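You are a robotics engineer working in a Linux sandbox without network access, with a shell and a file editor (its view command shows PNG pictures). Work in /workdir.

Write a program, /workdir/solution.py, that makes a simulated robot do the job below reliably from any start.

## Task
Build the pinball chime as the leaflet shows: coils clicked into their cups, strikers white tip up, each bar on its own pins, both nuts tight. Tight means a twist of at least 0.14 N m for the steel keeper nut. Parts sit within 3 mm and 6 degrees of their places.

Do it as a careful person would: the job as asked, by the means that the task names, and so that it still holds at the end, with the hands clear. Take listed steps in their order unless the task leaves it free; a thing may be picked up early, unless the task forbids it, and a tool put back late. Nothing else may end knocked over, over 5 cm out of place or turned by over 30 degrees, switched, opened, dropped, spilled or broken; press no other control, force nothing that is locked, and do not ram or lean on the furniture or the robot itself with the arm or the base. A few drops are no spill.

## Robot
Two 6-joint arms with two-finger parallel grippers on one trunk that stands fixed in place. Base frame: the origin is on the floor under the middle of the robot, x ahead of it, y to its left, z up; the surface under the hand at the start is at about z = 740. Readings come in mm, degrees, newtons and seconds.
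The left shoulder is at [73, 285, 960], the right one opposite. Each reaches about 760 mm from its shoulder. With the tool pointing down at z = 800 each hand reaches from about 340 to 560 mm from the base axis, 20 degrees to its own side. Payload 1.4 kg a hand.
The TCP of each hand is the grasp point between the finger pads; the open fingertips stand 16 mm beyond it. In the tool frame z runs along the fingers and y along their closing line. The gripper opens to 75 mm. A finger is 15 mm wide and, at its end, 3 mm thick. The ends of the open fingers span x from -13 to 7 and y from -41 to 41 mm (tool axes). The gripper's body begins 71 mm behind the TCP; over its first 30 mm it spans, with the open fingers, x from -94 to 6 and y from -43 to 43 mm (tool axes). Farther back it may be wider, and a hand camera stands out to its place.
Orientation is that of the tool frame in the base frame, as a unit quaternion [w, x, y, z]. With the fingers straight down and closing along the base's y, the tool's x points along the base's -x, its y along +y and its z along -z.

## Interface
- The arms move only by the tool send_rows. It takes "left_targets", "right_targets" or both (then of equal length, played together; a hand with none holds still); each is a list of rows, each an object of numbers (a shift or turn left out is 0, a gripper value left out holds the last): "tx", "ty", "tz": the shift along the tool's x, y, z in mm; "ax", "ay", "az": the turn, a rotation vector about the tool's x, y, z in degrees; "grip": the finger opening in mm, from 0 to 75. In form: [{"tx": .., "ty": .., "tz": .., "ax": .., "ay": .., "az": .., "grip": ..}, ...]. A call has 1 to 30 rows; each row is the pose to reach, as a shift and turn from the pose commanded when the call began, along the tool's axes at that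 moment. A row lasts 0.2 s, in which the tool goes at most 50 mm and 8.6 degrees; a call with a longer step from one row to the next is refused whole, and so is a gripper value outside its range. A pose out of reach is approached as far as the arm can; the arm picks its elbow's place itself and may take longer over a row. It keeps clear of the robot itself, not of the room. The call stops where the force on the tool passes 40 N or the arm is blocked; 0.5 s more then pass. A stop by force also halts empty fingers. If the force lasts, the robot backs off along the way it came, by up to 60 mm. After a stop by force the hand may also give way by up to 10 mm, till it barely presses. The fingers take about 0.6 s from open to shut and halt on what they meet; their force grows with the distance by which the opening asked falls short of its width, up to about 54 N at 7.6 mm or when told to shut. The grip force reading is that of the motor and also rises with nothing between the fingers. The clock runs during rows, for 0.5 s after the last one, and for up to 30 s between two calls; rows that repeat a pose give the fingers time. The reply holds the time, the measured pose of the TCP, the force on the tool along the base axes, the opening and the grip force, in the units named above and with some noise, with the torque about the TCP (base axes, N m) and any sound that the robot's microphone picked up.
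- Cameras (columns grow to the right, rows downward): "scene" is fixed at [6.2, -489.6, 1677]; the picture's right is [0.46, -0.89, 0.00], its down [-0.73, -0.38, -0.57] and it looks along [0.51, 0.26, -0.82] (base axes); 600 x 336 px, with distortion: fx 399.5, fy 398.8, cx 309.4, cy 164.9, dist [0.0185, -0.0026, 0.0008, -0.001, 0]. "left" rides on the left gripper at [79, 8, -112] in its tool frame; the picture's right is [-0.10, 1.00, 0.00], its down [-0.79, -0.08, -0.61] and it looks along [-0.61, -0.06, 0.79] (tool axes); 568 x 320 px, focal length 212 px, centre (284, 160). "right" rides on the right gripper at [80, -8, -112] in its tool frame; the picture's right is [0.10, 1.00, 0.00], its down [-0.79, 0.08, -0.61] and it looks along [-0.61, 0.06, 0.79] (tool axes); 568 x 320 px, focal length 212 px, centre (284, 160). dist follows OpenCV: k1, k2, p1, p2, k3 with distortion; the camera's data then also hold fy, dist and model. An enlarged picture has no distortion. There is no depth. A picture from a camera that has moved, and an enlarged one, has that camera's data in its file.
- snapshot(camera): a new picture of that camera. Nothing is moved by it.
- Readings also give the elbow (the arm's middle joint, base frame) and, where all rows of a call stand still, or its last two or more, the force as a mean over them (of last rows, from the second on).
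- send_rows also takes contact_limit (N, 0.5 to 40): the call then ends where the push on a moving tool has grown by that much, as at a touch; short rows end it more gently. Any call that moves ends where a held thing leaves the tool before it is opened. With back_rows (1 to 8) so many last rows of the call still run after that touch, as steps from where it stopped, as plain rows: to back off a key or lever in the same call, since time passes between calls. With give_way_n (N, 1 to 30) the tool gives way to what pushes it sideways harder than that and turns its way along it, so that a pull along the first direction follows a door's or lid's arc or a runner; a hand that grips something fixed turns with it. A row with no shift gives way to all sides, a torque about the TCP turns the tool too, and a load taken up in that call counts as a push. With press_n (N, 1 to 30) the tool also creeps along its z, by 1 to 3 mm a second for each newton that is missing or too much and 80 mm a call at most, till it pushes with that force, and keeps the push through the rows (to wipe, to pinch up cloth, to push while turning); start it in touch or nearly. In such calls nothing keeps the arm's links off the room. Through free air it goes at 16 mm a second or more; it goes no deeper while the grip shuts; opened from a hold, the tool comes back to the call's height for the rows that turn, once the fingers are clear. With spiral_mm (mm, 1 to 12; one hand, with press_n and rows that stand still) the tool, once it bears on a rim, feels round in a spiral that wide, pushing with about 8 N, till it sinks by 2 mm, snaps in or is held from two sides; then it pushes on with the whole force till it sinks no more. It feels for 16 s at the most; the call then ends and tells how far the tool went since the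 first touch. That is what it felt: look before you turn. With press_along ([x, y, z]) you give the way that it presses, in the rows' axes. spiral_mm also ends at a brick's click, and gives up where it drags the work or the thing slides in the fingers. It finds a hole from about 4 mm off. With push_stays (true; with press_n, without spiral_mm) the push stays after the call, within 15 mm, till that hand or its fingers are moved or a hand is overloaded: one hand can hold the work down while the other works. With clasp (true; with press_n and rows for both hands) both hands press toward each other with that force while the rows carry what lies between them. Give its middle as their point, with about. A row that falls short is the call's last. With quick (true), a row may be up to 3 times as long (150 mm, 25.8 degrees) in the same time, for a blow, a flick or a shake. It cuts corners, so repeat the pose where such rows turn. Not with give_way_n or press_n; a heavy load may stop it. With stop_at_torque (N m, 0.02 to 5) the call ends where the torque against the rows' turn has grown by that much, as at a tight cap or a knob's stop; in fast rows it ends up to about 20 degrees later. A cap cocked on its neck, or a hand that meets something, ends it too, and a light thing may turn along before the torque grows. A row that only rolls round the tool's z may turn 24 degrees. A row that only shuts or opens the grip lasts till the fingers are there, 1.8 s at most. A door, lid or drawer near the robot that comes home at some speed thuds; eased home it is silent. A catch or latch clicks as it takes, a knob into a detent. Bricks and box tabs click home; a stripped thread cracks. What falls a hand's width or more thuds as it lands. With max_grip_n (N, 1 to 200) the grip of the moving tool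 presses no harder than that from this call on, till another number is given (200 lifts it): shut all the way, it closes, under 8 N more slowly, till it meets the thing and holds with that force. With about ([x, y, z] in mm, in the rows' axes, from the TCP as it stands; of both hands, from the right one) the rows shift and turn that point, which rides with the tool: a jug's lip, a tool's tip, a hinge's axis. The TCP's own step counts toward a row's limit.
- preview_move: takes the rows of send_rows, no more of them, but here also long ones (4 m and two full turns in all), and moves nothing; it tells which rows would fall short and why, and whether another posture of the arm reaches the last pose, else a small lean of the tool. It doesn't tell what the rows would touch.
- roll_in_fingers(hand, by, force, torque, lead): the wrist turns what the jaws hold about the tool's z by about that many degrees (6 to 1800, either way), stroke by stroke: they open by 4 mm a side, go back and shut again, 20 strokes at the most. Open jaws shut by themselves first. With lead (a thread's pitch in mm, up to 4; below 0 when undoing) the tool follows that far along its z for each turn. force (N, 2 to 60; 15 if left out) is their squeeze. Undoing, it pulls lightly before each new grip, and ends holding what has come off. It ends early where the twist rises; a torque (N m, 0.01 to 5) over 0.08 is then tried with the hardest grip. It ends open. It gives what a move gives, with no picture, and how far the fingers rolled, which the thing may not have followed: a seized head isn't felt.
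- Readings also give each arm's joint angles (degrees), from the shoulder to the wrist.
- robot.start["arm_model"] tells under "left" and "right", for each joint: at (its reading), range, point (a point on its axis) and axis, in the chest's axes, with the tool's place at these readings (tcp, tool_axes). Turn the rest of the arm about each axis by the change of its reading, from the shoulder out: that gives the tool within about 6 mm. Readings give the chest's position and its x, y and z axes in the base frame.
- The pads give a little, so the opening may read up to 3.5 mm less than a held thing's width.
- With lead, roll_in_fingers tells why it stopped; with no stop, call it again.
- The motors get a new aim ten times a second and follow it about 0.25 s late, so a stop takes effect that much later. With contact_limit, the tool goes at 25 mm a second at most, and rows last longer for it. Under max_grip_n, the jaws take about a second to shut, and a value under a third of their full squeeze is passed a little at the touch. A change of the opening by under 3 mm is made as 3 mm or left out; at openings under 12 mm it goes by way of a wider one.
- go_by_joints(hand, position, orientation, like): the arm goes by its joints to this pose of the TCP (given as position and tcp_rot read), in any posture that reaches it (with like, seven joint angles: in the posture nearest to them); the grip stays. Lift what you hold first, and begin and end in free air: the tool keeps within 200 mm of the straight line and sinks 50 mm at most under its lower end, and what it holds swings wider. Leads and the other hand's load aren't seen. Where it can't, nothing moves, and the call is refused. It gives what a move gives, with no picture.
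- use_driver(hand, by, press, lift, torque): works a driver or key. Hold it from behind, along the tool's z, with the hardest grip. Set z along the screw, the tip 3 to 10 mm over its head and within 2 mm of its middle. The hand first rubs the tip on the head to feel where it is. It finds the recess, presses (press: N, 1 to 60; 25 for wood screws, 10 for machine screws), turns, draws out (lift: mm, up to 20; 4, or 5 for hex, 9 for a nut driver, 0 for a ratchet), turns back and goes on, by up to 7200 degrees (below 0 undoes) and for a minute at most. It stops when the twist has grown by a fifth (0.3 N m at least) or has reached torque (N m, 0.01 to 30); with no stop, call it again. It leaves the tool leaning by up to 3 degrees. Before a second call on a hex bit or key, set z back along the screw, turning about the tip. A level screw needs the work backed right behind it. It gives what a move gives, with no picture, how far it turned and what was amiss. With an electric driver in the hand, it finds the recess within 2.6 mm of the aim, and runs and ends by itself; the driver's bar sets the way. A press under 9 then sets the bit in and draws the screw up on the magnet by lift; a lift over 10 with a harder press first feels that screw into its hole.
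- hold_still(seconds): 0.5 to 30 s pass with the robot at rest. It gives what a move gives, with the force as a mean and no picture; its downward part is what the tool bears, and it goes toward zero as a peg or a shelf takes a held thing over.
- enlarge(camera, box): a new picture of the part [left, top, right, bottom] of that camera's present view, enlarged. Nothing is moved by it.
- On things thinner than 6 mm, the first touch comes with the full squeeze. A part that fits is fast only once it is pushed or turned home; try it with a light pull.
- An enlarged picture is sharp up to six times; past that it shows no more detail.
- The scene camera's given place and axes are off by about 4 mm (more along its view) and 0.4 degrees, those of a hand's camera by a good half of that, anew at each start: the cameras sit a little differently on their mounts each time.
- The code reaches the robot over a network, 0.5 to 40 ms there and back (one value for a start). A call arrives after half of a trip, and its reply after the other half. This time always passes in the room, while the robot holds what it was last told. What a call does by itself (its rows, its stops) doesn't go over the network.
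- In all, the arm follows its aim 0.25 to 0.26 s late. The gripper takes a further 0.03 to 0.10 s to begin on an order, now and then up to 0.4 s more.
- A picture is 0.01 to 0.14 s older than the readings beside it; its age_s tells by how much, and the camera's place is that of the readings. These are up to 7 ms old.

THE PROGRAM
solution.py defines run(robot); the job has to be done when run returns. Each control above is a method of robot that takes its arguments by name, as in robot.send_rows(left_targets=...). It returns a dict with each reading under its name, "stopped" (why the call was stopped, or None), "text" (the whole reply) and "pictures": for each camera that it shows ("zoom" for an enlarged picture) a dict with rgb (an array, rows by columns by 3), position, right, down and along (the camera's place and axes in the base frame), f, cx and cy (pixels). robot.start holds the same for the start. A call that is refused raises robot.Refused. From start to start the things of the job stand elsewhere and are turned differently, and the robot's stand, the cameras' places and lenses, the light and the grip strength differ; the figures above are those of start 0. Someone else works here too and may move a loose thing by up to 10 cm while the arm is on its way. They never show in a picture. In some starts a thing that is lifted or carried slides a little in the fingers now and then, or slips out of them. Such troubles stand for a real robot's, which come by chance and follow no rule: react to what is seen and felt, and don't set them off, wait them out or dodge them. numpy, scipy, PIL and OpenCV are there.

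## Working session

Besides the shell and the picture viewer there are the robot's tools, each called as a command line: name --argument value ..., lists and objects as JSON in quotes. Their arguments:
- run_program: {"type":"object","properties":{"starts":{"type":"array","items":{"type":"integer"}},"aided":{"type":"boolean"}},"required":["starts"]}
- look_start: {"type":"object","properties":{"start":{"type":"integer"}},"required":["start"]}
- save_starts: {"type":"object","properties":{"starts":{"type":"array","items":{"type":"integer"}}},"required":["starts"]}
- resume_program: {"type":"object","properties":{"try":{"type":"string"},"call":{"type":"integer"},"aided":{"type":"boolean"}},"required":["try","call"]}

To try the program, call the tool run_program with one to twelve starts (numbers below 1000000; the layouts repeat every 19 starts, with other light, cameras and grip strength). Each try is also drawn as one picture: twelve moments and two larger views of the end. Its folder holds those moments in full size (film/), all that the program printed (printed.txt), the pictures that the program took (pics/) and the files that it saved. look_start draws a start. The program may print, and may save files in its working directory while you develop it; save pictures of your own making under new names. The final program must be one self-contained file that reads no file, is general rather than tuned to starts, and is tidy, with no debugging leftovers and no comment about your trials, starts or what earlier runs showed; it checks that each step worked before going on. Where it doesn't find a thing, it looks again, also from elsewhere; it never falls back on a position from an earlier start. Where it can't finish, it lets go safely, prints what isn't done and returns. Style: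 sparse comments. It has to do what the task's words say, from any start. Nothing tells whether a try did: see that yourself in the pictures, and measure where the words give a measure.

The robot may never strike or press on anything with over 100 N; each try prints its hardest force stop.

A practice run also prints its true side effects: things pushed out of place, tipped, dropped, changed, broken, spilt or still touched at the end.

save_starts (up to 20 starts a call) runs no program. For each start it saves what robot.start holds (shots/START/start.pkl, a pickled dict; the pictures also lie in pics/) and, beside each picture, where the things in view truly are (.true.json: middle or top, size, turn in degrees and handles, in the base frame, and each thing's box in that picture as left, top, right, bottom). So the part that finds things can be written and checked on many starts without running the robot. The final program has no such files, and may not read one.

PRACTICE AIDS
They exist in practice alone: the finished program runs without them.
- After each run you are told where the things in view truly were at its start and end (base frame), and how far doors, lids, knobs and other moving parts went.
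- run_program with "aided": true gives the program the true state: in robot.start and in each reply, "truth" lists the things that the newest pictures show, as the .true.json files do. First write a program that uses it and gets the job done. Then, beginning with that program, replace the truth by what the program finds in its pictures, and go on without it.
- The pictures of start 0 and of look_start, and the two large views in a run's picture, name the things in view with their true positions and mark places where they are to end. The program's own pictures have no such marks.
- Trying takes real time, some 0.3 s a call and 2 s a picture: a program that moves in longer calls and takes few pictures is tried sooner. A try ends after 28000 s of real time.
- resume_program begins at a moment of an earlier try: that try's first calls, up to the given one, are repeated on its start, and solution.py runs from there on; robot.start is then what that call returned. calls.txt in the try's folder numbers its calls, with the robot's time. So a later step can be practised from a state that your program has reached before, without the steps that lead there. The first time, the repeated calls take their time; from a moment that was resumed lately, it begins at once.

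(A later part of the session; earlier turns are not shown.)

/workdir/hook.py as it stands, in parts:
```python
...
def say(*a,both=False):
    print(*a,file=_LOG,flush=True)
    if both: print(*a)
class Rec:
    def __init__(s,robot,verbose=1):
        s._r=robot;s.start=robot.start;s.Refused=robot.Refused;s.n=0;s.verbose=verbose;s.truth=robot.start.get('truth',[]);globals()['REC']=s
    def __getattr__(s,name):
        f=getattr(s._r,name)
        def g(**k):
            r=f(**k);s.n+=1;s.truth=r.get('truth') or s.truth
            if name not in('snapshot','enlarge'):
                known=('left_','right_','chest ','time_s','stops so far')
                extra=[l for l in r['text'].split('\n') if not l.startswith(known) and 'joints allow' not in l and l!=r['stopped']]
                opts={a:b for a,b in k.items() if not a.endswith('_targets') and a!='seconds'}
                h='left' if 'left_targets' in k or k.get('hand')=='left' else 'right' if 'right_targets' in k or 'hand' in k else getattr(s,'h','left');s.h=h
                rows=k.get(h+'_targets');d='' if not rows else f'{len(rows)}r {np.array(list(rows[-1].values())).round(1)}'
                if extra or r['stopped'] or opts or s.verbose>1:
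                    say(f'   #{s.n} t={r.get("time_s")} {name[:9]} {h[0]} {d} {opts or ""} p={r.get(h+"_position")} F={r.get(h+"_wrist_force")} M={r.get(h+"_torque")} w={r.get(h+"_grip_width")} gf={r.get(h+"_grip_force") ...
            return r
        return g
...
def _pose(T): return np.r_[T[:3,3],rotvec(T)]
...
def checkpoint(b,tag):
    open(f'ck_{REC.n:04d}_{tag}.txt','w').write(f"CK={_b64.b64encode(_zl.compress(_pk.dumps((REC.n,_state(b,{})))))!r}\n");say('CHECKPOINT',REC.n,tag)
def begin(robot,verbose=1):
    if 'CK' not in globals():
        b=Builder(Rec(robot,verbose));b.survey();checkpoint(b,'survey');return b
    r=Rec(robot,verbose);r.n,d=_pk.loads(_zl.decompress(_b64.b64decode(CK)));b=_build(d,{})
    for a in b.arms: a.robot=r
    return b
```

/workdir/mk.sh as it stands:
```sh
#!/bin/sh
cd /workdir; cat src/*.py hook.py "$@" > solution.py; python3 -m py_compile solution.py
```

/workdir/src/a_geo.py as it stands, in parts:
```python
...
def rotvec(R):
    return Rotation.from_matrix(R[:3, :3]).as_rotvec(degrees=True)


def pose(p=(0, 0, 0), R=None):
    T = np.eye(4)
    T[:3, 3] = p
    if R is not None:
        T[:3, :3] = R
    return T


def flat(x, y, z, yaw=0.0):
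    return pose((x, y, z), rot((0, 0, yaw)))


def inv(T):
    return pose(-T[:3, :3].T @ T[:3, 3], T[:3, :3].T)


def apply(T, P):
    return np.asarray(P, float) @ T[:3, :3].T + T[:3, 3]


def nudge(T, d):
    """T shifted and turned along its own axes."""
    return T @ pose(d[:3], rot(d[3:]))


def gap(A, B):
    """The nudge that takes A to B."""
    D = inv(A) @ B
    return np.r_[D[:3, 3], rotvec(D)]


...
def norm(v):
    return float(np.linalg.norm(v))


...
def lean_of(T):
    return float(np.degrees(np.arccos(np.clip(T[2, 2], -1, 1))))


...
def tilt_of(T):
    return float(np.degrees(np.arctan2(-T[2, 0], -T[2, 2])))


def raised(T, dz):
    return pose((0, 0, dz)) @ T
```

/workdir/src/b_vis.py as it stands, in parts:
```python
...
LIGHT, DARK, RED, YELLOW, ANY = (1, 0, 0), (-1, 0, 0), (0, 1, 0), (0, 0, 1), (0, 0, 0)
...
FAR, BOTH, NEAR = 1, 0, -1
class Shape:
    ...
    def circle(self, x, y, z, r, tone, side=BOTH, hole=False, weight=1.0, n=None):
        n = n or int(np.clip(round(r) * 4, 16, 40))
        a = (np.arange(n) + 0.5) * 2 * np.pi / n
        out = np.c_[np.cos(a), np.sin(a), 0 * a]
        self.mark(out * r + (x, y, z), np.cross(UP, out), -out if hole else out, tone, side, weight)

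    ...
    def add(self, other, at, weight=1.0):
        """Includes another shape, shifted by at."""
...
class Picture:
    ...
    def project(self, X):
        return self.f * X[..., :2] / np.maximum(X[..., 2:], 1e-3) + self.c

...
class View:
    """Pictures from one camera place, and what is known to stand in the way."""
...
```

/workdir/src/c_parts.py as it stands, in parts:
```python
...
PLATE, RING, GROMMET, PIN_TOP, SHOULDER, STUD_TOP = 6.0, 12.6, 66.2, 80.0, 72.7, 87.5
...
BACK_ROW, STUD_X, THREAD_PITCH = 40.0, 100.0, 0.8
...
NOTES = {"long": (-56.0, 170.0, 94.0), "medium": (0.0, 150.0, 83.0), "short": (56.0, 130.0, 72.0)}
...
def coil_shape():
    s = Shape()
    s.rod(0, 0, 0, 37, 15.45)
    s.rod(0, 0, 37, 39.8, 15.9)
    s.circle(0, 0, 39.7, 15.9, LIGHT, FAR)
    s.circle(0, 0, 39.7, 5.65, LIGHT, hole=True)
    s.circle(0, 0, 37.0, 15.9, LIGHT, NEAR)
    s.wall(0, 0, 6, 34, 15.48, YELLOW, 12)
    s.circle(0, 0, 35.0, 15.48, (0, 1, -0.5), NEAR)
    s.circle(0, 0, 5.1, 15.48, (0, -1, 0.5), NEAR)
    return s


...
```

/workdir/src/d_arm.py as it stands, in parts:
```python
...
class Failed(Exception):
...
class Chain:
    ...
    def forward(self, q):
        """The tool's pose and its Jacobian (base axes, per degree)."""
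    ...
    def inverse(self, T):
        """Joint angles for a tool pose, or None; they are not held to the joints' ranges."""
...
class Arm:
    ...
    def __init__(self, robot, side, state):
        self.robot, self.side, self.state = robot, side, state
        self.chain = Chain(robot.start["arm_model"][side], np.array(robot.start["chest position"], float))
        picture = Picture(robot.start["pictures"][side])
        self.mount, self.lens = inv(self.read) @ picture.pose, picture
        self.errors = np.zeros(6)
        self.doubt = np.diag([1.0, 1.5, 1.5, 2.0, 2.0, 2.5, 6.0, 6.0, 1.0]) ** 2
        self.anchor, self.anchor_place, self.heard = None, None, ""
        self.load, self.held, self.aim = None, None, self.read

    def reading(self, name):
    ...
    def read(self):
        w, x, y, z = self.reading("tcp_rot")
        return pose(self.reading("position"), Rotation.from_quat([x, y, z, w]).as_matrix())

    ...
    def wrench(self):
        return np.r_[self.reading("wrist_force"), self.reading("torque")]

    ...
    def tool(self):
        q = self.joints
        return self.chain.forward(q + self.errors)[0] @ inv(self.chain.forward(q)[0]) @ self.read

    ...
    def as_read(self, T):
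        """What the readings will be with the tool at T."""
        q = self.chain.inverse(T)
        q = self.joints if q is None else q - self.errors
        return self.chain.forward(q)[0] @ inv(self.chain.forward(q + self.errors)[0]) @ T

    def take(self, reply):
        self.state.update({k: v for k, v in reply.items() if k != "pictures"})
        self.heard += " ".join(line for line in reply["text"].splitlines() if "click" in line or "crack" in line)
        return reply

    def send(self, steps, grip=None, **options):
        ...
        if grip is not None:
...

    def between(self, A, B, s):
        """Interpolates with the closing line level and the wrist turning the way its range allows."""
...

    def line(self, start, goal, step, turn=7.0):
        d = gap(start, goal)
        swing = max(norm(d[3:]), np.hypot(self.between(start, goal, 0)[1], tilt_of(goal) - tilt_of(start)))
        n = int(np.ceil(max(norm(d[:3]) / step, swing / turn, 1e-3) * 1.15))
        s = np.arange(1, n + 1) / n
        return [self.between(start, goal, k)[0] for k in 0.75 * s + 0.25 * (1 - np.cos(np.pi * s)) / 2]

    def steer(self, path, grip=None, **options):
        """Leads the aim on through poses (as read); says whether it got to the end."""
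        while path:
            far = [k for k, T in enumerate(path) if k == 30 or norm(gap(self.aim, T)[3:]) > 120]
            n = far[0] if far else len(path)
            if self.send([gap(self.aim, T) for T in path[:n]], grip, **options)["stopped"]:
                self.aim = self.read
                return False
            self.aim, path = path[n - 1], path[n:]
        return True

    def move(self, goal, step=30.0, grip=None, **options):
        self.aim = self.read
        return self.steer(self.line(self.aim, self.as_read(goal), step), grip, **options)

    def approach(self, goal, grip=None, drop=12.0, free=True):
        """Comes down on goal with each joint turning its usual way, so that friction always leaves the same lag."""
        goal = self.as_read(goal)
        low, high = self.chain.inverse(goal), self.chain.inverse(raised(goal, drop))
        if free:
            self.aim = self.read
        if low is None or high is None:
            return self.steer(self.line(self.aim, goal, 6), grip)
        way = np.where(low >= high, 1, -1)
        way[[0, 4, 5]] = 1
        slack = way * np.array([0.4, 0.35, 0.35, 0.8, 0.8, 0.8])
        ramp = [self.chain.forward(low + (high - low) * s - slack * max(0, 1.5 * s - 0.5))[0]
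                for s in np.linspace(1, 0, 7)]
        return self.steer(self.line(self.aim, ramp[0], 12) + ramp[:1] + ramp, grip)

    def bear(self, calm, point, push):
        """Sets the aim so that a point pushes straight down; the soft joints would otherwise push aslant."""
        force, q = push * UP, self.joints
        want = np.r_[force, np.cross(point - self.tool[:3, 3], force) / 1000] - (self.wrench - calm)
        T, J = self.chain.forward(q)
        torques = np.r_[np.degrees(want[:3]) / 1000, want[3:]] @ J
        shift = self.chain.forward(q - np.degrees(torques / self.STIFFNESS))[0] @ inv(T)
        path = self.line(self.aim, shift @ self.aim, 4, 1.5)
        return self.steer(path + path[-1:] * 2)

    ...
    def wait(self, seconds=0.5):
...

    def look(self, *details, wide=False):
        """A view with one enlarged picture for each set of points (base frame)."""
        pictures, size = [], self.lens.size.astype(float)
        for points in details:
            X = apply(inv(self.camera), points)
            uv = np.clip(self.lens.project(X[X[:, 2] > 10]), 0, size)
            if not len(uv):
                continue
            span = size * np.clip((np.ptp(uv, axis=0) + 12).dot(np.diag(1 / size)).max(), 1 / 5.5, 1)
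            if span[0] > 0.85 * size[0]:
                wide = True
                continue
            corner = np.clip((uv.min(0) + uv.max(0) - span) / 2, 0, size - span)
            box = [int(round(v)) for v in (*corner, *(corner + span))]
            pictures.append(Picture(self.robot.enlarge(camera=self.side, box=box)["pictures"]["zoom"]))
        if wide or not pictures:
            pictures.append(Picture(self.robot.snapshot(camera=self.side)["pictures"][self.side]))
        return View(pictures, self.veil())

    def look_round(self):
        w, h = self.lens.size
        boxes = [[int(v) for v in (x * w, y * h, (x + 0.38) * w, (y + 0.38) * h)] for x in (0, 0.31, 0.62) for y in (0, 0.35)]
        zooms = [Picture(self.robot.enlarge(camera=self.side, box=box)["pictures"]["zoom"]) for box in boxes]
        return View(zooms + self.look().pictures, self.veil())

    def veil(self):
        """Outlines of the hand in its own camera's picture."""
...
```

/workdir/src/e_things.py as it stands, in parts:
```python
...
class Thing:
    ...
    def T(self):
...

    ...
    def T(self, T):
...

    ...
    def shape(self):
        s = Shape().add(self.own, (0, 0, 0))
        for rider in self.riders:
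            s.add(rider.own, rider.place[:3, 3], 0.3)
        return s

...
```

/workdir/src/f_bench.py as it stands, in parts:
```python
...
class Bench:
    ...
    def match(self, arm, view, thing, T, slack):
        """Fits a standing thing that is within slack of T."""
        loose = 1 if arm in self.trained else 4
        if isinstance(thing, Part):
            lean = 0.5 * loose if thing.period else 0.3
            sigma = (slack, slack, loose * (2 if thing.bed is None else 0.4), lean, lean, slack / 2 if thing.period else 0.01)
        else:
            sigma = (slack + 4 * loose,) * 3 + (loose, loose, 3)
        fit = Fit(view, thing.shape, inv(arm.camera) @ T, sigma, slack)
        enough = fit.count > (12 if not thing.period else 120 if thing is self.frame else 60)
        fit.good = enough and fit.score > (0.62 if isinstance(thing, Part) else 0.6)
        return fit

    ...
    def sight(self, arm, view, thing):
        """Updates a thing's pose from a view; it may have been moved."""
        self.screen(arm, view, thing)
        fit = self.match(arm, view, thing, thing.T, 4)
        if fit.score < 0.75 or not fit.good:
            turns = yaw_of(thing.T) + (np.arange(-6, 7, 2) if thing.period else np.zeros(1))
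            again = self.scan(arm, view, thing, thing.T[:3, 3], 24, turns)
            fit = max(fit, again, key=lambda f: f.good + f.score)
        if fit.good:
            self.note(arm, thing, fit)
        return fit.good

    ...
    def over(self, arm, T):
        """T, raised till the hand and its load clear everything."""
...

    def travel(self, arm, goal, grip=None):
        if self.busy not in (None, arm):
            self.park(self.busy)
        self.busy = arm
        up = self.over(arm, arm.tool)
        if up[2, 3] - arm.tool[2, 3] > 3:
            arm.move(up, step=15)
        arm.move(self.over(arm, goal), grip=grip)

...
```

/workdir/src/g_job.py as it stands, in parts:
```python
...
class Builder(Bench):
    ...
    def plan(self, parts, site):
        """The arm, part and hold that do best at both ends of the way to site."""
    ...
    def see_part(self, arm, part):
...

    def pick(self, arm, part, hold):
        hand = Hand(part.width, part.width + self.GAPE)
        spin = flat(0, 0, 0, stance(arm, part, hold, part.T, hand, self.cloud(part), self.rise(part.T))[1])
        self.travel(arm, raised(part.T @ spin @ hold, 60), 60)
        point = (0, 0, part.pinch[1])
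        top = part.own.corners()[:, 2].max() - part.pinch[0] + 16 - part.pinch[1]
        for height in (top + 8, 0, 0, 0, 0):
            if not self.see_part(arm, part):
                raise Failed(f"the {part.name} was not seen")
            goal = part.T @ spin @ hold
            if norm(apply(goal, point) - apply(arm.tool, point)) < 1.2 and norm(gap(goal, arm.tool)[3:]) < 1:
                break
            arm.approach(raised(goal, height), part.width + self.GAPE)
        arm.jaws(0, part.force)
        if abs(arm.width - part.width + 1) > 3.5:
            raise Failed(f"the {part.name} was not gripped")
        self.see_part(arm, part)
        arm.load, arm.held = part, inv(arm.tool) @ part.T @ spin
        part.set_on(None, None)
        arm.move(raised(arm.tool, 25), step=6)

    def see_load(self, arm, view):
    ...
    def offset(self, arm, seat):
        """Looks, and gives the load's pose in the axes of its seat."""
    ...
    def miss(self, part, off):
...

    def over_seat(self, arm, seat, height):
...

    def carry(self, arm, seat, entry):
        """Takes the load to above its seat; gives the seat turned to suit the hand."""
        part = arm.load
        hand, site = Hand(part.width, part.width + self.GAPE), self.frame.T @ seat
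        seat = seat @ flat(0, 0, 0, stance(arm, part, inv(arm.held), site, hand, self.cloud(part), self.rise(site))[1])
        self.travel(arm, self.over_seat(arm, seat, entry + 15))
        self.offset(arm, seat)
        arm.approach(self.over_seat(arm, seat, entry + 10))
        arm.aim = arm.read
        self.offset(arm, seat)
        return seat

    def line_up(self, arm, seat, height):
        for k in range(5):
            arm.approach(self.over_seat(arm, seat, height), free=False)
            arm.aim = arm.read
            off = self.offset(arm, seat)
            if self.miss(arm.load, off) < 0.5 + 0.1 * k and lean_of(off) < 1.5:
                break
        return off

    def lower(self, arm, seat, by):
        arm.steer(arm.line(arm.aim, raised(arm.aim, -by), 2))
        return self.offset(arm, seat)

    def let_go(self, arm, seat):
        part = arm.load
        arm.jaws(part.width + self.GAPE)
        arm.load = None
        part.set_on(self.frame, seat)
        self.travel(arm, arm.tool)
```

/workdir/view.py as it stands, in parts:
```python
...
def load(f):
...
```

View /workdir/tmp/v.png

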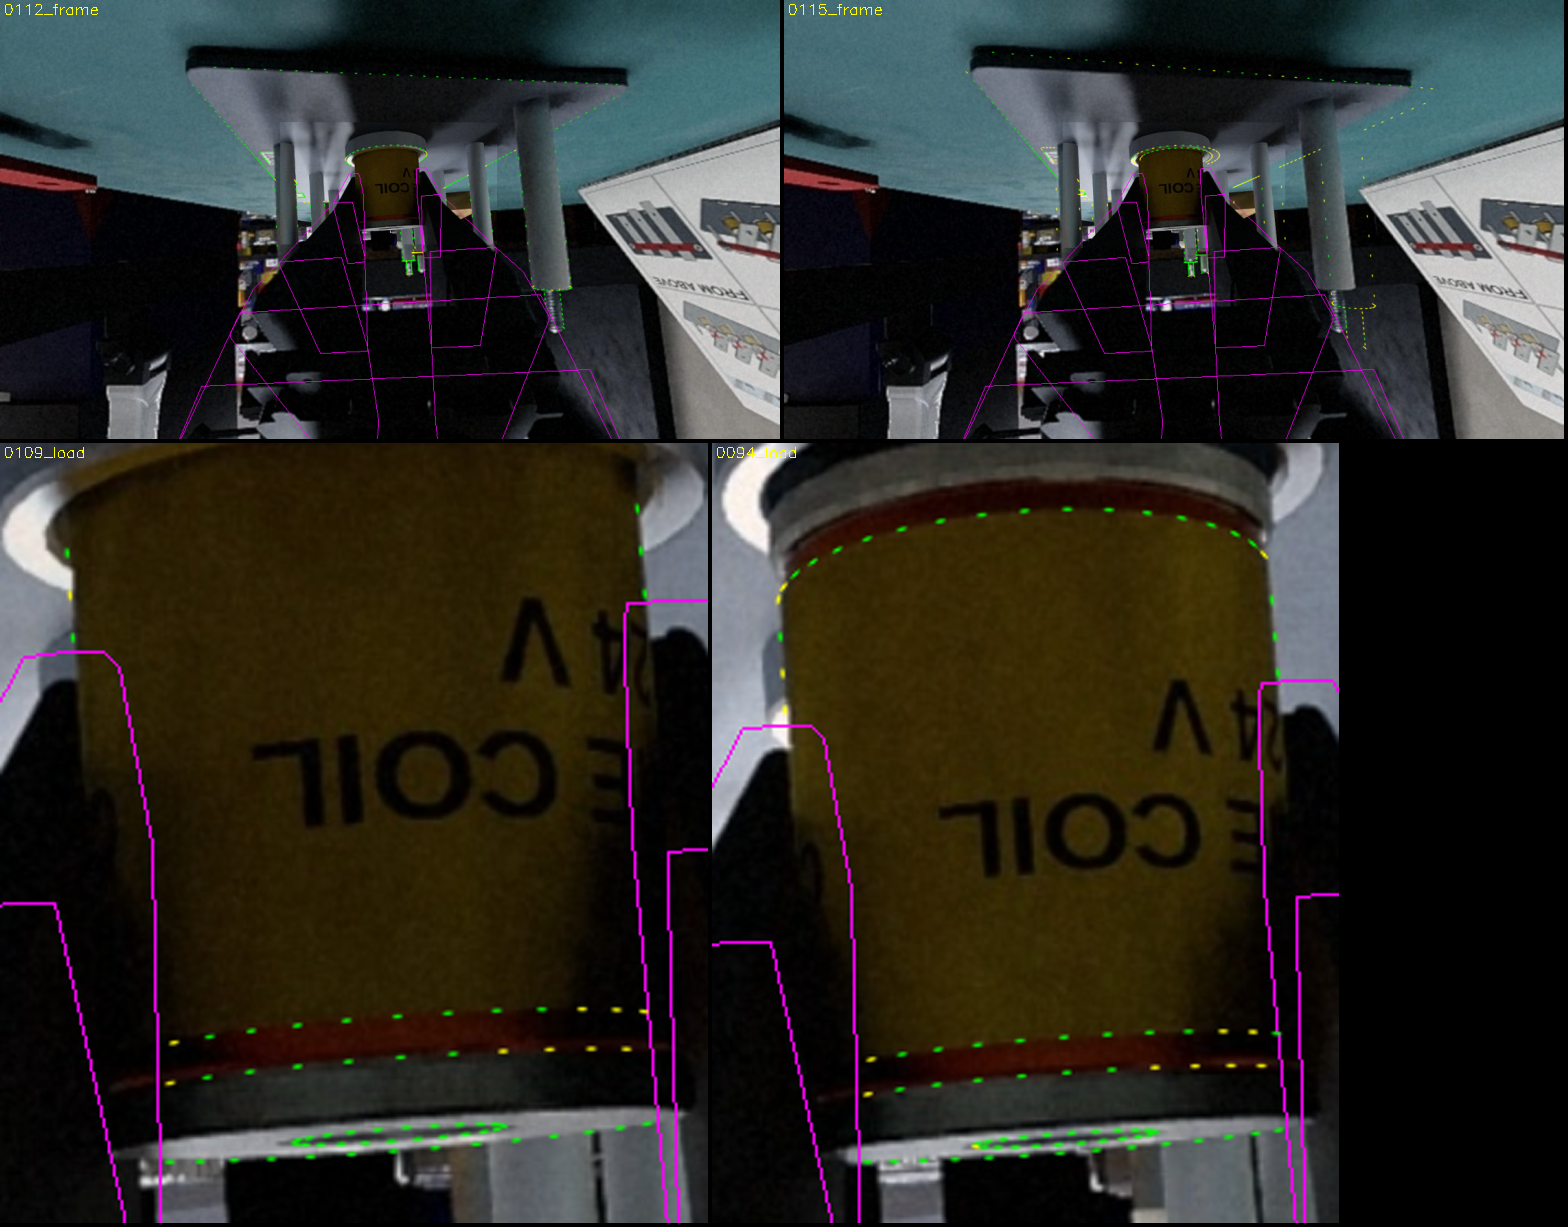

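```bash
cd /workdir; python3 - <<'EOF'
s=open('src/d_arm.py').read()
s=s.replace('''if "click" in line or "crack" in line)''','''if line.startswith("heard"))''')
open('src/d_arm.py','w').write(s)
s=open('src/f_bench.py').read()
s=s.replace('''        fit = self.match(arm, view, thing, thing.T, 4)
        if fit.score < 0.75 or not fit.good:
''','''        fit = self.match(arm, view, thing, thing.T, 4)
        if fit.score < 0.7 or not fit.good:
            fit = max(fit, self.match(arm, view, thing, thing.T, 10), key=lambda f: f.good + f.score)
        if fit.score < 0.7 or not fit.good:
''')
open('src/f_bench.py','w').write(s)
s=open('src/g_job.py').read()
a=s.index('    def lower(self'); b=s.index('    def let_go')
s=s[:a]+'''    def lower(self, arm, by):
        arm.steer(arm.line(arm.aim, raised(arm.aim, -by), 2 if by < 10 else 4))

    def insert(self, arm, seat, entry, stop):
        """Lowers the load past the height entry to the height stop; gives the unloaded wrench."""
        part = arm.load
        for _ in range(5):
            off = self.line_up(arm, seat, entry + 2.5)
            calm, free = arm.wrench, arm.aim
            self.lower(arm, off[2, 3] - max(entry - 5, stop))
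            off = self.offset(arm, seat)
            for push in (2, 4):
                if apply(off, part.ends)[:, 2].max() > entry - 2.5 and self.miss(part, off) < 2:
                    arm.bear(calm, (arm.tool @ arm.held)[:3, 3], push)
                    off = self.offset(arm, seat)
            if apply(off, part.ends)[:, 2].max() < entry - 2.5 and self.miss(part, off) < 2:
                arm.bear(calm, (arm.tool @ arm.held)[:3, 3], 0)
                if off[2, 3] > stop + 1:
                    self.lower(arm, off[2, 3] - stop)
                return calm
        raise Failed(f"the {part.name} did not go in")

    def press(self, arm, calm):
        """Pushes the load straight down till it snaps in."""
        arm.heard, rest = "", arm.aim
        for push in (6, 12, 17, 22, 26, 30, 33):
            if not arm.bear(calm, (arm.tool @ arm.held)[:3, 3], push) or arm.heard:
                break
        arm.steer(arm.line(arm.aim, rest, 8, 2))
        arm.bear(calm, (arm.tool @ arm.held)[:3, 3], 0)
        return bool(arm.heard)

'''+s[b:]
open('src/g_job.py','w').write(s)
EOF
cat > e8.py <<'EOF'
def run(robot):
    b=begin(robot,1)
    jobs=[(b.coils,flat(x,BACK_ROW-span/2,PLATE),RING-PLATE,2) for x,_,span in NOTES.values()]
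    jobs+=[(b.strikers,flat(x,BACK_ROW-span/2,PLATE),40,8) for x,_,span in NOTES.values()]
    jobs+=[([b.bars[n]],flat(x,BACK_ROW-span/2,GROMMET),PIN_TOP-GROMMET,0) for n,(x,_,span) in NOTES.items()]
    jobs+=[([b.strip],flat(0,BACK_ROW,SHOULDER),STUD_TOP-SHOULDER,0)]
    try:
        for k,(parts,seat,entry,stop) in enumerate(jobs):
            if k<len(b.frame.riders): continue
            arm,part,hold=b.plan([c for c in parts if c.bed is not b.frame],b.frame.T@seat)
            b.pick(arm,part,hold)
            seat=b.carry(arm,seat,entry)
            calm=b.insert(arm,seat,entry,stop)
            if part.kind=='coil': say('snap',b.press(arm,calm))
            b.offset(arm,seat)
            b.let_go(arm,seat);ok=b.see_part(arm,part);say('RESULT',ok,_pose(inv(seat)@part.place));part.place=seat;checkpoint(b,part.kind)
    except Exception: say(_tb.format_exc(),both=True)
EOF
python3 - <<'EOF'
s=open('/workdir/src/e_things.py').read()
s=s.replace('''            s.add(rider.own, rider.place[:3, 3], 0.3)''','''            s.add(rider.own, rider.place[:3, 3], 0.3)''')
open('/workdir/src/e_things.py','w').write(s)
EOF
./mk.sh e8.py
```

```text
(no output)
```

run_program --starts '[5]' --aided true

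```text
start 5: the program ran to its end; ended at 200 s after 191 calls; force stops 0; side effects: none; picture: runs/015_start5/film.png
truly, at the start (base frame, mm): chime frame middle [487.0, 80.0, 784.0], turned -95.0 degrees; chime striker middle [524.0, -99.0, 773.0], turned -78.0 degrees; long chime bar middle [497.0, 362.0, 756.0], turned -55.0 degrees; chime striker middle [536.0, -159.0, 773.0], turned -78.0 degrees; medium chime bar middle [420.0, 470.0, 756.0], turned -55.0 degrees; chime striker middle [549.0, -220.0, 773.0], turned -78.0 degrees; short chime bar middle [459.0, 416.0, 756.0], turned -55.0 degrees; red keeper strip middle [333.0, 240.0, 756.0], turned -84.0 degrees; chime coil middle [590.0, -83.0, 781.0], turned -78.0 degrees; chime coil middle [603.0, -146.0, 781.0], turned -78.0 degrees; chime coil middle [616.0, -208.0, 781.0], turned -78.0 degrees; steel keeper nut middle [466.0, -138.0, 768.0], turned -78.0 degrees; steel keeper nut middle [480.0, -207.0, 768.0], turned -78.0 degrees; keeper rest middle [333.0, 240.0, 747.0], turned 6.0 degrees; chime bar rest middle [459.0, 416.0, 747.0], turned -55.0 degrees; chime parts block middle [536.0, -159.0, 750.0], turned -78.0 degrees
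truly, at the end (base frame, mm): chime frame middle [488.0, 81.0, 784.0], turned -95.0 degrees; chime striker middle [524.0, -99.0, 773.0], turned -78.0 degrees; chime striker middle [536.0, -159.0, 773.0], turned -78.0 degrees; medium chime bar middle [420.0, 470.0, 756.0], turned -55.0 degrees; chime striker middle [549.0, -220.0, 773.0], turned -78.0 degrees; red keeper strip middle [333.0, 240.0, 756.0], turned -84.0 degrees; chime coil middle [486.0, 138.0, 766.0], turned -134.0 degrees; chime coil middle [486.0, 81.0, 766.0], turned -99.0 degrees; chime coil middle [616.0, -208.0, 781.0], turned -78.0 degrees; steel keeper nut middle [466.0, -138.0, 768.0], turned -78.0 degrees; steel keeper nut middle [480.0, -207.0, 768.0], turned -78.0 degrees; chime parts block middle [536.0, -159.0, 750.0], turned -78.0 degrees; keeper rest middle [333.0, 240.0, 747.0], turned 6.0 degrees; chime bar rest middle [459.0, 416.0, 747.0], turned -55.0 degrees; chime leaflet middle [794.0, 169.0, 873.0], turned -78.0 degrees
Traceback (most recent call last):
  File "solution.py", line 1311, in run
    b.pick(arm,part,hold)
    ~~~~~~^^^^^^^^^^^^^^^
  File "solution.py", line 1096, in pick
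    raise Failed(f"the {part.name} was not seen")
<run_path>.Failed: the coil was not seen
```

```bash
cd /workdir; grep -v "sees \| load \|discover" runs/015*/log.txt | cut -c1-150 | sed 's/ F \[.*//; s/  */ /g'
```

```text
CHECKPOINT 65 survey
#65 PLAN coil ('left', array([598.51, -74.16, 760.82]), 'tilt', 48, array([-1.49, 0. , 28.34])) 5.2 s
 #78 t=65.1 send_rows l 4r [0. 0. 0. 0. 0. 0. 0.] {'max_grip_n': 60} p=[583.6, -90.6, 797.2] F=[-0.1, -0.1, 1.2] M=[0.03, 0.05, 0.01] w=31.0 gf=50.6
 #85 OFFSET [ 1.08 3.95 97.21 -0.01 -0.85 0.89]
 #88 OFFSET [ 0.41 5.54 23.93 0.33 -0.61 -0.09]
 #91 OFFSET [ 0.34 1.35 9.58 0.31 -0.29 0.23]
 #94 OFFSET [-0.15 -0.21 9.25 -0.11 0.05 0.04]
 #97 OFFSET [0.56 0.27 5.93 0.06 0. 0.16]
 #100 OFFSET [ 0.51 -0.49 5.98 -0.14 0.09 0.04]
 #103 OFFSET [ 0.16 -0.75 5.73 -0.37 0.04 0.14]
 #106 OFFSET [ 0.81 -1.45 8.11 -0.19 0.16 -0.05]
 #109 OFFSET [ 1.07 -0.88 9.5 -0.13 -0.1 -0.38]
 #112 OFFSET [ 0.71 -0.27 9.34 0. -0.14 -0.22]
 #115 OFFSET [-0.31 -0.36 8.87 -0.38 0.09 0.44]
 #118 OFFSET [-0.14 -0.23 2.48 -0.33 0.24 0.46]
 #123 t=111.9 send_rows l 18r [ 37.2 -37.2 8.9 5.2 5.9 -5.6] p=[476.1, 142.0, 767.1] F=[1.1, -0.6, 20.9] M=[-0.11, -0.17, 0.04] w=31.0 gf=51
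snap True
 #127 OFFSET [-0.72 -0.28 0.74 -0.24 -0.25 0.49]
RESULT True [ 0.53 -0.01 -0.13 0.04 -0.08 -0. ]
CHECKPOINT 132 coil
#132 PLAN coil ('right', array([ 603.45, -138.04, 761.04]), 'tilt', 32, array([-1.06, 0. , 28.7 ])) 3.5 s
 #143 t=140.7 send_rows r 4r [0. 0. 0. 0. 0. 0. 0.] {'max_grip_n': 60} p=[604.0, -145.5, 784.9] F=[0.8, -0.2, 0.8] M=[-0.02, 0.12, -0.01] w=31.0 gf=
 #150 OFFSET [ 0.35 7.34 112.51 1.32 -1.83 0.23]
 #153 OFFSET [-5.52 -9.9 7.89 -1.08 1.05 -0.42]
 #156 OFFSET [ 1.34 -1.83 7.71 -0.22 -0.05 -0.16]
 #159 OFFSET [-0.69 -0.8 7.95 -0.09 0.14 -0.02]
 #162 OFFSET [ 0.32 0.83 10.96 0.26 -0.15 0.35]
 #165 OFFSET [-0.46 -0.29 7.99 -0.08 0.2 0.02]
 #168 OFFSET [-0.59 0.14 2.22 0.02 0.21 0.03]
 #173 t=178.6 send_rows r 13r [ 30.9 -12.1 16.3 2.3 4.6 -2. ] p=[484.6, 77.3, 770.4] F=[0.8, -2.3, 20.2] M=[-0.09, 0.11, -0.06] w=31.0 gf=50.
snap True
 #177 OFFSET [-0.81 -0.15 0.79 0.1 0.32 -0.34]
RESULT True [ 0.18 -0.08 0.17 -0.08 -0.05 -0. ]
CHECKPOINT 182 coil
#182 PLAN coil ('right', array([ 627.82, -196.93, 760.38]), 'tilt', 28, array([-0.94, 0. , 28.77])) 1.9 s
 #191 MISSED coil [(0.59, 124), (0.59, 124), (0.57, 124), (0.57, 124), (0.57, 124), (0.23, 106), (0.19, 93), (0.12, 98)]
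Traceback (most recent call last):
 File "solution.py", line 1311, in run
 b.pick(arm,part,hold)
 ~~~~~~^^^^^^^^^^^^^^^
 File "solution.py", line 1096, in pick
 raise Failed(f"the {part.name} was not seen")
<run_path>.Failed: the coil was not seen
```

```bash
cd /workdir; python3 view.py 015 520 0191_coil 0177_load 0127_load 0177_frame+ 0182_coil 0132_coil; grep "#1[45][0-9] .*\(load\|OFFSET\|sees\)\|#1[2][0-9] .*\(load\|sees\)" runs/015*/log.txt | cut -c1-170 | sed 's/  */ /g'
```

```text
 #127 l sees frame 0.78 n=272 d=[-2.68 1.97 0.14 0.16 0.06 0.07] at [487.7 89.61 739.85 0.15 -0.06 -93.97]
 #127 load coil True 0.76 n=66 d=[ 0.2 -0.15 0.01 0.03 -0.53 0. ] y=[-0.98 -0.13 1.56]
 #142 r sees parts block 0.82 n=415 d=[ 1.01 0.41 0.25 -0.06 -0.06 -0.15] at [ 547.84 -150.19 739.32 0.06 -0.08 -77.27]
 #142 r sees coil 0.66 n=121 d=[-0.02 -0.13 0.06 0.06 0. 0. ] at [ 614.01 -135.41 760.35 -0.1 -0.05 -77.27]
 #145 r sees parts block 0.83 n=387 d=[-0.77 -0.26 -0.38 0. -0. 0.12] at [ 547.34 -149.62 739.25 0.06 -0.08 -77.17]
 #145 r sees coil 0.74 n=78 d=[-0.31 -0.09 0.18 0.11 0.03 -0. ] at [ 613.33 -134.45 760.46 0.02 -0.1 -77.17]
 #150 r sees frame 0.86 n=624 d=[ 14.21 -5. -15.87 -1.63 -2.33 0.24] at [481.4 74.88 724.06 -3.2 -0.28 -94.03]
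 #150 load coil True 0.75 n=82 d=[ 0.06 -0.09 0.09 -0.18 -0.22 0. ] y=[-0.21 -0.12 0.4 ]
 #150 OFFSET [ 0.35 7.34 112.51 1.32 -1.83 0.23] F [-2.4 -3.1 -1.2 0.02 0.02 0.02]
 #153 r sees frame 0.78 n=705 d=[-16.1 11.37 18.65 2.01 2.3 0.03] at [494.07 90.54 740.75 0.08 -0.14 -94. ]
 #153 load coil True 0.74 n=66 d=[-0.14 0.09 0.01 0.04 -0.03 -0. ] y=[-0.09 -0.05 0.31]
 #153 OFFSET [-5.52 -9.9 7.89 -1.08 1.05 -0.42] F [-0.7 -0.2 -0.7 -0.03 0. 0. ]
 #156 r sees frame 0.77 n=733 d=[-0.44 -0.92 0.06 -0.09 -0.13 0.15] at [493.31 90.93 740.51 -0.09 -0.13 -93.89]
 #156 load coil True 0.70 n=37 d=[-0. -0.08 0.04 0.11 0.03 0. ] y=[-0.12 -0.18 0.28]
 #156 OFFSET [ 1.34 -1.83 7.71 -0.22 -0.05 -0.16] F [-0.6 0.1 -0.6 0. 0.01 0.01]
 #159 r sees frame 0.76 n=737 d=[-0.22 0.17 0.21 0.06 0.12 -0.05] at [493.44 90.98 740.41 0.02 -0.08 -93.95]
 #159 load coil True 0.62 n=36 d=[ 0.04 -0.08 0. -0.08 0.01 -0. ] y=[-0.16 -0.22 0.3 ]
 #159 OFFSET [-0.69 -0.8 7.95 -0.09 0.14 -0.02] F [ 0.6 0.4 -0.8 0.01 0.06 0.01]
```

View /workdir/tmp/v.png

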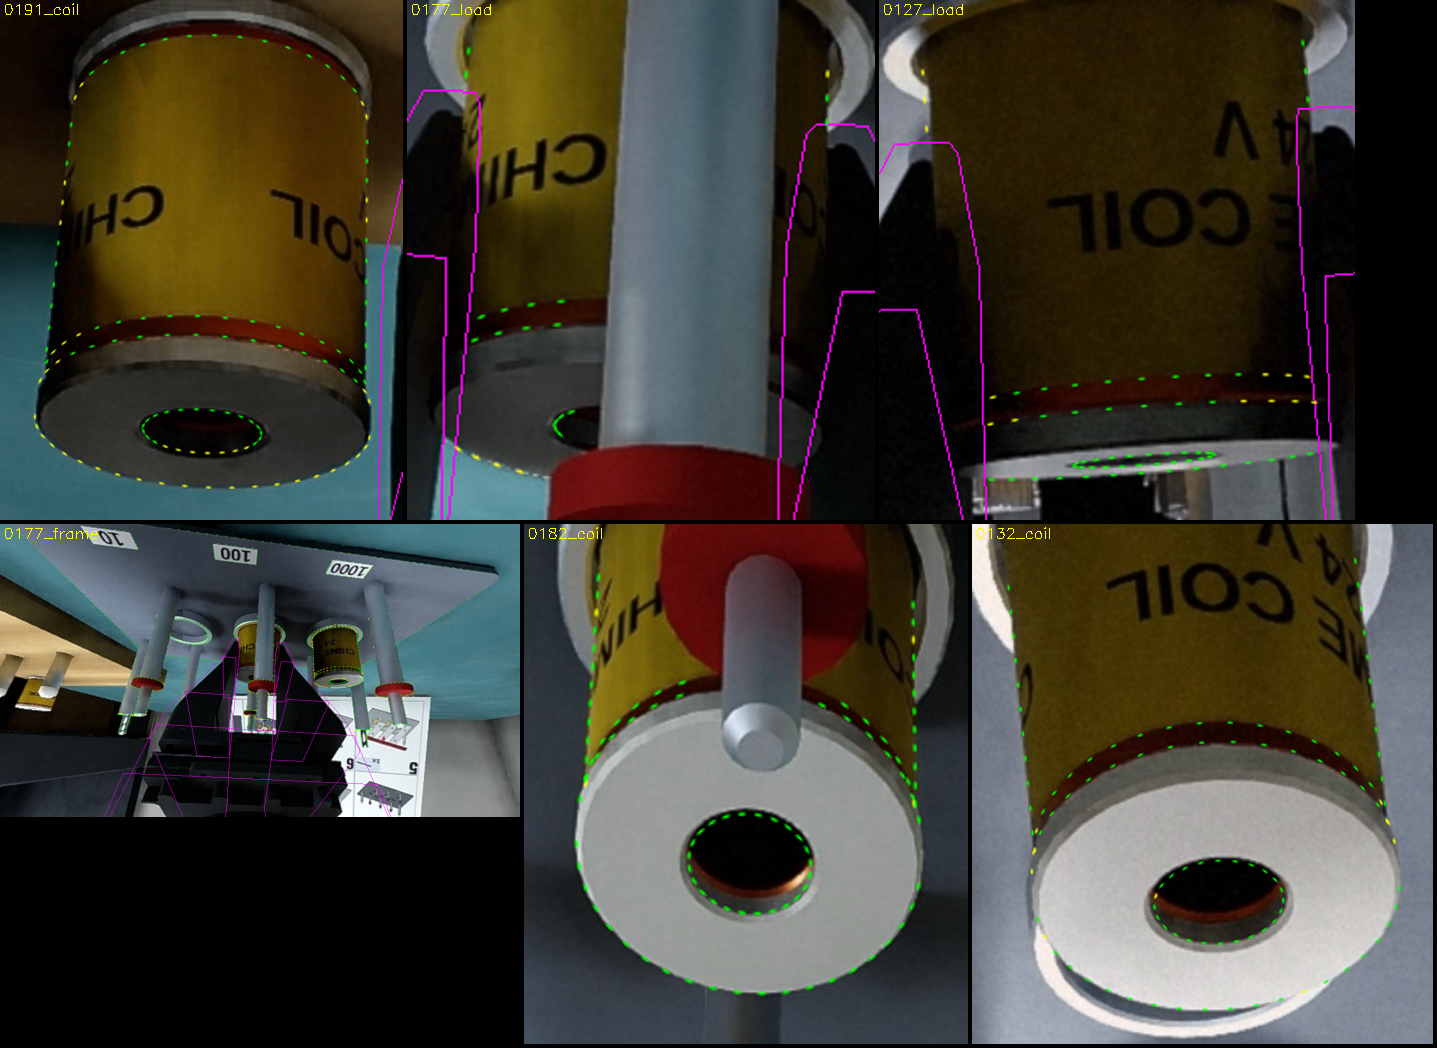

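```bash
cd /workdir; sed -n 144,156p runs/015*/calls.txt; python3 - <<'EOF'
from view import *
for t in ('0150','0153','0085','0088'):
    v,s,T=load(glob.glob(f'runs/015*/views/{t}_frame.pkl')[0])
    for p in v.pictures: print(t,round(p.f),p.pose[:3,3],rotvec(p.pose))
    W=v.pictures[0].pose@T;print('   frame by read camera',W[:3,3],rotvec(W))
EOF
ls runs/015*/pics | head -5; cat $(ls runs/015*/pics/*.json | sed -n 40p)
```

```text
144 140.7 s enlarge
145 140.8 s enlarge
146 142.3 s send_rows
147 144.1 s send_rows
148 146.6 s send_rows
149 146.6 s enlarge
150 146.6 s snapshot
151 151.4 s send_rows
152 151.4 s enlarge
153 151.4 s snapshot
154 155.0 s send_rows
155 155.0 s enlarge
156 155.0 s snapshot
0150 212 [357.9  75.4 924. ] [80.04 88.63 53.15]
0150 362 [357.9  75.6 924.4] [80.04 88.55 53.28]
   frame by read camera [477.38  54.29 720.48] [ -6.09  -0.97 -94.81]
0153 212 [360.9  70.7 839.7] [80.89 88.6  52.38]
0153 522 [360.9  70.7 839.7] [80.89 88.6  52.38]
   frame by read camera [492.71  73.54 737.83] [ -2.43  -0.85 -94.79]
0085 334 [464.1 272.5 888.3] [94.84  5.    9.27]
0085 378 [464.1 272.5 888.3] [94.84  4.99  9.26]
   frame by read camera [484.34  80.05 737.39] [ -0.89   1.13 -91.96]
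0088 288 [467.3 272.  815.7] [95.31  3.73  8.77]
0088 548 [467.3 272.  815.7] [95.31  3.73  8.77]
   frame by read camera [485.25  78.36 736.95] [ -0.84   1.13 -92.11]
000_left.json
000_left.png
000_right.json
000_right.png
000_scene.json
{"position": [243.6, 266.8, 1093.5], "right": [0.1873, 0.9822, 0.0137], "down": [0.7635, -0.1544, 0.6271], "along": [0.6181, -0.107, -0.7788], "f": 561.4, "cx": 750.3, "cy": 422.7, "age_s": 0.035}
```

```bash
cd /workdir; python3 - <<'EOF'
s=open('src/d_arm.py').read()
a=s.index('    def line(self'); b=s.index('    def bear(self')
s=s[:a]+'''    def line(self, start, goal, step, turn=7.0):
        d = gap(start, goal)
        swing = max(norm(d[3:]), np.hypot(self.between(start, goal, 0)[1], tilt_of(goal) - tilt_of(start)))
        n = int(np.ceil(max(norm(d[:3]) / step, swing / turn, 1e-3) * 1.1))
        speeds = [1] * n if step < 8 or n < 2 else [0.4, 0.8] + [1] * (n - 2) + [0.75, 0.45, 0.15]
        return [self.between(start, goal, s)[0] for s in np.cumsum(speeds) / sum(speeds)]

    def steer(self, path, grip=None, **options):
        """Leads the aim on through poses (as read); says whether it got to the end."""
        while path:
            far = [k for k, T in enumerate(path) if k == 30 or norm(gap(self.aim, T)[3:]) > 120]
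            n = far[0] if far else len(path)
            if self.send([gap(self.aim, T) for T in path[:n]], grip, **options)["stopped"]:
                self.aim = self.read
                return False
            self.aim, path = path[n - 1], path[n:]
        return True

    def move(self, goal, step=35.0, grip=None, **options):
        return self.steer(self.line(self.aim, self.as_read(goal) @ self.lag, step), grip, **options)

    def lift(self, by, step=4.0):
        return self.steer(self.line(self.aim, raised(self.aim, by), step))

    def approach(self, goal, grip=None, drop=12.0):
        """Comes down on goal with each joint turning its usual way, so that friction always leaves the same lag."""
        goal = self.as_read(goal) @ self.lag
        low, high = self.chain.inverse(goal), self.chain.inverse(raised(goal, drop))
        if low is None or high is None:
            ramp = [raised(goal, drop * s) for s in np.linspace(0.5, 0, 4)]
        else:
            way = np.where(low >= high, 1, -1)
            way[[0, 4, 5]] = 1
            slack = way * np.array([0.4, 0.35, 0.35, 0.8, 0.8, 0.8])
            ramp = [self.chain.forward(low + (high - low) * s - slack * max(0, 1.5 * s - 0.5))[0]
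                    for s in np.linspace(1, 0, 7)]
        done = self.steer(self.line(self.aim, ramp[0], 16) + ramp + ramp[-1:], grip)
        self.lag = inv(self.read) @ self.aim
        return done

'''+s[b:]
s=s.replace("self.load, self.held, self.aim = None, None, self.read\n","self.load, self.held = None, None\n        self.aim, self.lag = self.read, np.eye(4)\n")
a=s.index('    def look(self'); b=s.index('    def look_round')
s=s[:a]+'''    def picture(self, box=None):
        """A picture, taken once the arm has stopped swaying."""
        for _ in range(4):
            before = self.read
            picture = Picture(self.take(self.robot.enlarge(camera=self.side, box=[int(round(v)) for v in box]))["pictures"]["zoom"]
                              if box else self.take(self.robot.snapshot(camera=self.side))["pictures"][self.side])
            if norm(gap(before @ self.lens.pose, picture.pose)[:3]) < 0.25:
                break
            self.wait()
        return picture

    def look(self, *details, wide=False):
        """A view with one enlarged picture for each set of points (base frame)."""
        pictures, size = [], self.lens.size.astype(float)
        for points in details:
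            X = apply(inv(self.camera), points)
            uv = np.clip(self.lens.project(X[X[:, 2] > 10]), 0, size)
            if not len(uv):
                continue
            span = size * np.clip((np.ptp(uv, axis=0) + 12).dot(np.diag(1 / size)).max(), 1 / 5.5, 1)
            if span[0] > 0.85 * size[0]:
                wide = True
                continue
            corner = np.clip((uv.min(0) + uv.max(0) - span) / 2, 0, size - span)
            pictures.append(self.picture((*corner, *(corner + span))))
        if wide or not pictures:
            pictures.append(self.picture())
        return View(pictures, self.veil())

'''+s[b:]
s=s.replace('''        boxes = [[int(v) for v in (x * w, y * h, (x + 0.38) * w, (y + 0.38) * h)] for x in (0, 0.31, 0.62) for y in (0, 0.35)]
        zooms = [Picture(self.robot.enlarge(camera=self.side, box=box)["pictures"]["zoom"]) for box in boxes]
''','''        zooms = [self.picture((x * w, y * h, (x + 0.38) * w, (y + 0.38) * h)) for x in (0, 0.31, 0.62) for y in (0, 0.35)]
''')
s=s.replace('''        picture = Picture(robot.start["pictures"][side])
        self.mount, self.lens = inv(self.read) @ picture.pose, picture
''','''        self.lens = Picture(robot.start["pictures"][side])
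        self.mount = self.lens.pose = inv(self.read) @ self.lens.pose
''')
open('src/d_arm.py','w').write(s)

s=open('src/f_bench.py').read()
s=s.replace('''        up = self.over(arm, arm.tool)
        if up[2, 3] - arm.tool[2, 3] > 3:
            arm.move(up, step=15)
''','''        rise = self.over(arm, arm.tool)[2, 3] - arm.tool[2, 3]
        if rise > 3:
            arm.lift(rise, 15)
''')
s=s.replace("fit.good = enough and fit.score > (0.62 if isinstance(thing, Part) else 0.6)","fit.good = enough and fit.score > 0.55")
open('src/f_bench.py','w').write(s)

s=open('src/c_parts.py').read()
s=s.replace("s.circle(0, 0, 39.7, 15.9, LIGHT, FAR)","s.circle(0, 0, 39.7, 15.9, ANY, FAR)")
open('src/c_parts.py','w').write(s)

s=open('src/g_job.py').read()
s=s.replace('''        arm.move(raised(arm.tool, 25), step=6)
''','''        arm.lift(28, 6)
''')
s=s.replace('''        arm.aim = arm.read
        self.offset(arm, seat)
        return seat
''','''        self.offset(arm, seat)
        return seat
''')
a=s.index('    def line_up(self'); b=s.index('    def insert(self')
s=s[:a]+'''    def line_up(self, arm, seat, height):
        """Brings the load to a height over its seat, averaging out the scatter of the approaches."""
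        goal = self.over_seat(arm, seat, height)
        for k, gain in enumerate((0.8, 0.6, 0.5, 0.5, 0.5)):
            arm.approach(goal)
            off = self.offset(arm, seat)
            if self.miss(arm.load, off) < 0.4 + 0.1 * k and lean_of(off) < 1.5:
                break
            goal = nudge(arm.tool, gain * gap(arm.tool, self.over_seat(arm, seat, height)))
        return off

'''+s[b:]
s=s.replace("self.lower(arm, off[2, 3] - max(entry - 5, stop))","arm.lift(max(entry - 5, stop) - off[2, 3], 2)")
s=s.replace("self.lower(arm, off[2, 3] - stop)","arm.lift(stop - off[2, 3])")
s=s.replace("calm, free = arm.wrench, arm.aim","calm = arm.wrench")
s=s.replace("        self.travel(arm, arm.tool)\n","        arm.lift(self.over(arm, arm.tool)[2, 3] - arm.tool[2, 3], 8)\n")
open('src/g_job.py','w').write(s)

s=open('hook.py').read()
s=s.replace("r=f(**k);s.n+=1;","t0=_tm.time();r=f(**k);_T[name]=_T.get(name,0)+_tm.time()-t0;s.n+=1;")
s=s.replace("class Rec:","_T={};_T0=_tm.time()\nclass Rec:")
s=s.replace("say('CHECKPOINT',REC.n,tag)","say('CHECKPOINT',REC.n,tag,'t',b.arms[0].state['time_s'],'real',round(_tm.time()-_T0),{k:round(v) for k,v in _T.items()})")
s=s.replace("            if name not in('snapshot','enlarge'):","            if name=='hold_still' and not getattr(s,'quiet',0): say(f'   #{s.n} wait')\n            elif name not in('snapshot','enlarge'):")
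open('hook.py','w').write(s)
EOF
./mk.sh e8.py
```

```text
(no output)
```

run_program --starts '[7]' --aided true

```text
start 7: the program ran to its end; ended at 803 s after 1125 calls; force stops 0; side effects: none; picture: runs/016_start7/film.png
truly, at the start (base frame, mm): chime frame middle [495.0, 105.0, 784.0], turned -65.0 degrees; chime striker middle [545.0, -103.0, 773.0], turned -89.0 degrees; long chime bar middle [446.0, 328.0, 756.0], turned -100.0 degrees; chime striker middle [546.0, -165.0, 773.0], turned -89.0 degrees; medium chime bar middle [467.0, 458.0, 756.0], turned -100.0 degrees; chime striker middle [547.0, -227.0, 773.0], turned -89.0 degrees; short chime bar middle [456.0, 393.0, 756.0], turned -100.0 degrees; red keeper strip middle [332.0, 238.0, 756.0], turned -78.0 degrees; chime coil middle [613.0, -100.0, 781.0], turned -89.0 degrees; chime coil middle [614.0, -164.0, 781.0], turned -89.0 degrees; chime coil middle [615.0, -228.0, 781.0], turned -89.0 degrees; steel keeper nut middle [481.0, -131.0, 768.0], turned -89.0 degrees; steel keeper nut middle [482.0, -201.0, 768.0], turned -89.0 degrees; keeper rest middle [332.0, 238.0, 747.0], turned 12.0 degrees; chime bar rest middle [456.0, 393.0, 747.0], turned -100.0 degrees; chime parts block middle [546.0, -165.0, 750.0], turned -89.0 degrees
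truly, at the end (base frame, mm): chime frame middle [495.0, 105.0, 784.0], turned -65.0 degrees; chime striker middle [545.0, -103.0, 773.0], turned -89.0 degrees; long chime bar middle [446.0, 328.0, 756.0], turned -100.0 degrees; chime striker middle [546.0, -165.0, 773.0], turned -89.0 degrees; medium chime bar middle [467.0, 458.0, 756.0], turned -100.0 degrees; chime striker middle [547.0, -227.0, 773.0], turned -89.0 degrees; short chime bar middle [456.0, 393.0, 756.0], turned -100.0 degrees; red keeper strip middle [332.0, 238.0, 756.0], turned -78.0 degrees; chime coil middle [465.0, 153.0, 766.0], turned -76.0 degrees; chime coil middle [493.0, 105.0, 766.0], turned -79.0 degrees; chime coil middle [522.0, 56.0, 766.0], turned -72.0 degrees; steel keeper nut middle [481.0, -131.0, 768.0], turned -89.0 degrees; steel keeper nut middle [482.0, -201.0, 768.0], turned -89.0 degrees; chime parts block middle [546.0, -165.0, 750.0], turned -89.0 degrees; keeper rest middle [332.0, 238.0, 747.0], turned 12.0 degrees; chime leaflet middle [794.0, 169.0, 873.0], turned -78.0 degrees
Traceback (most recent call last):
  File "solution.py", line 1323, in run
    arm,part,hold=b.plan([c for c in parts if c.bed is not b.frame],b.frame.T@seat)
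    ^^^^^^^^^^^^^
TypeError: cannot unpack non-iterable NoneType object
```

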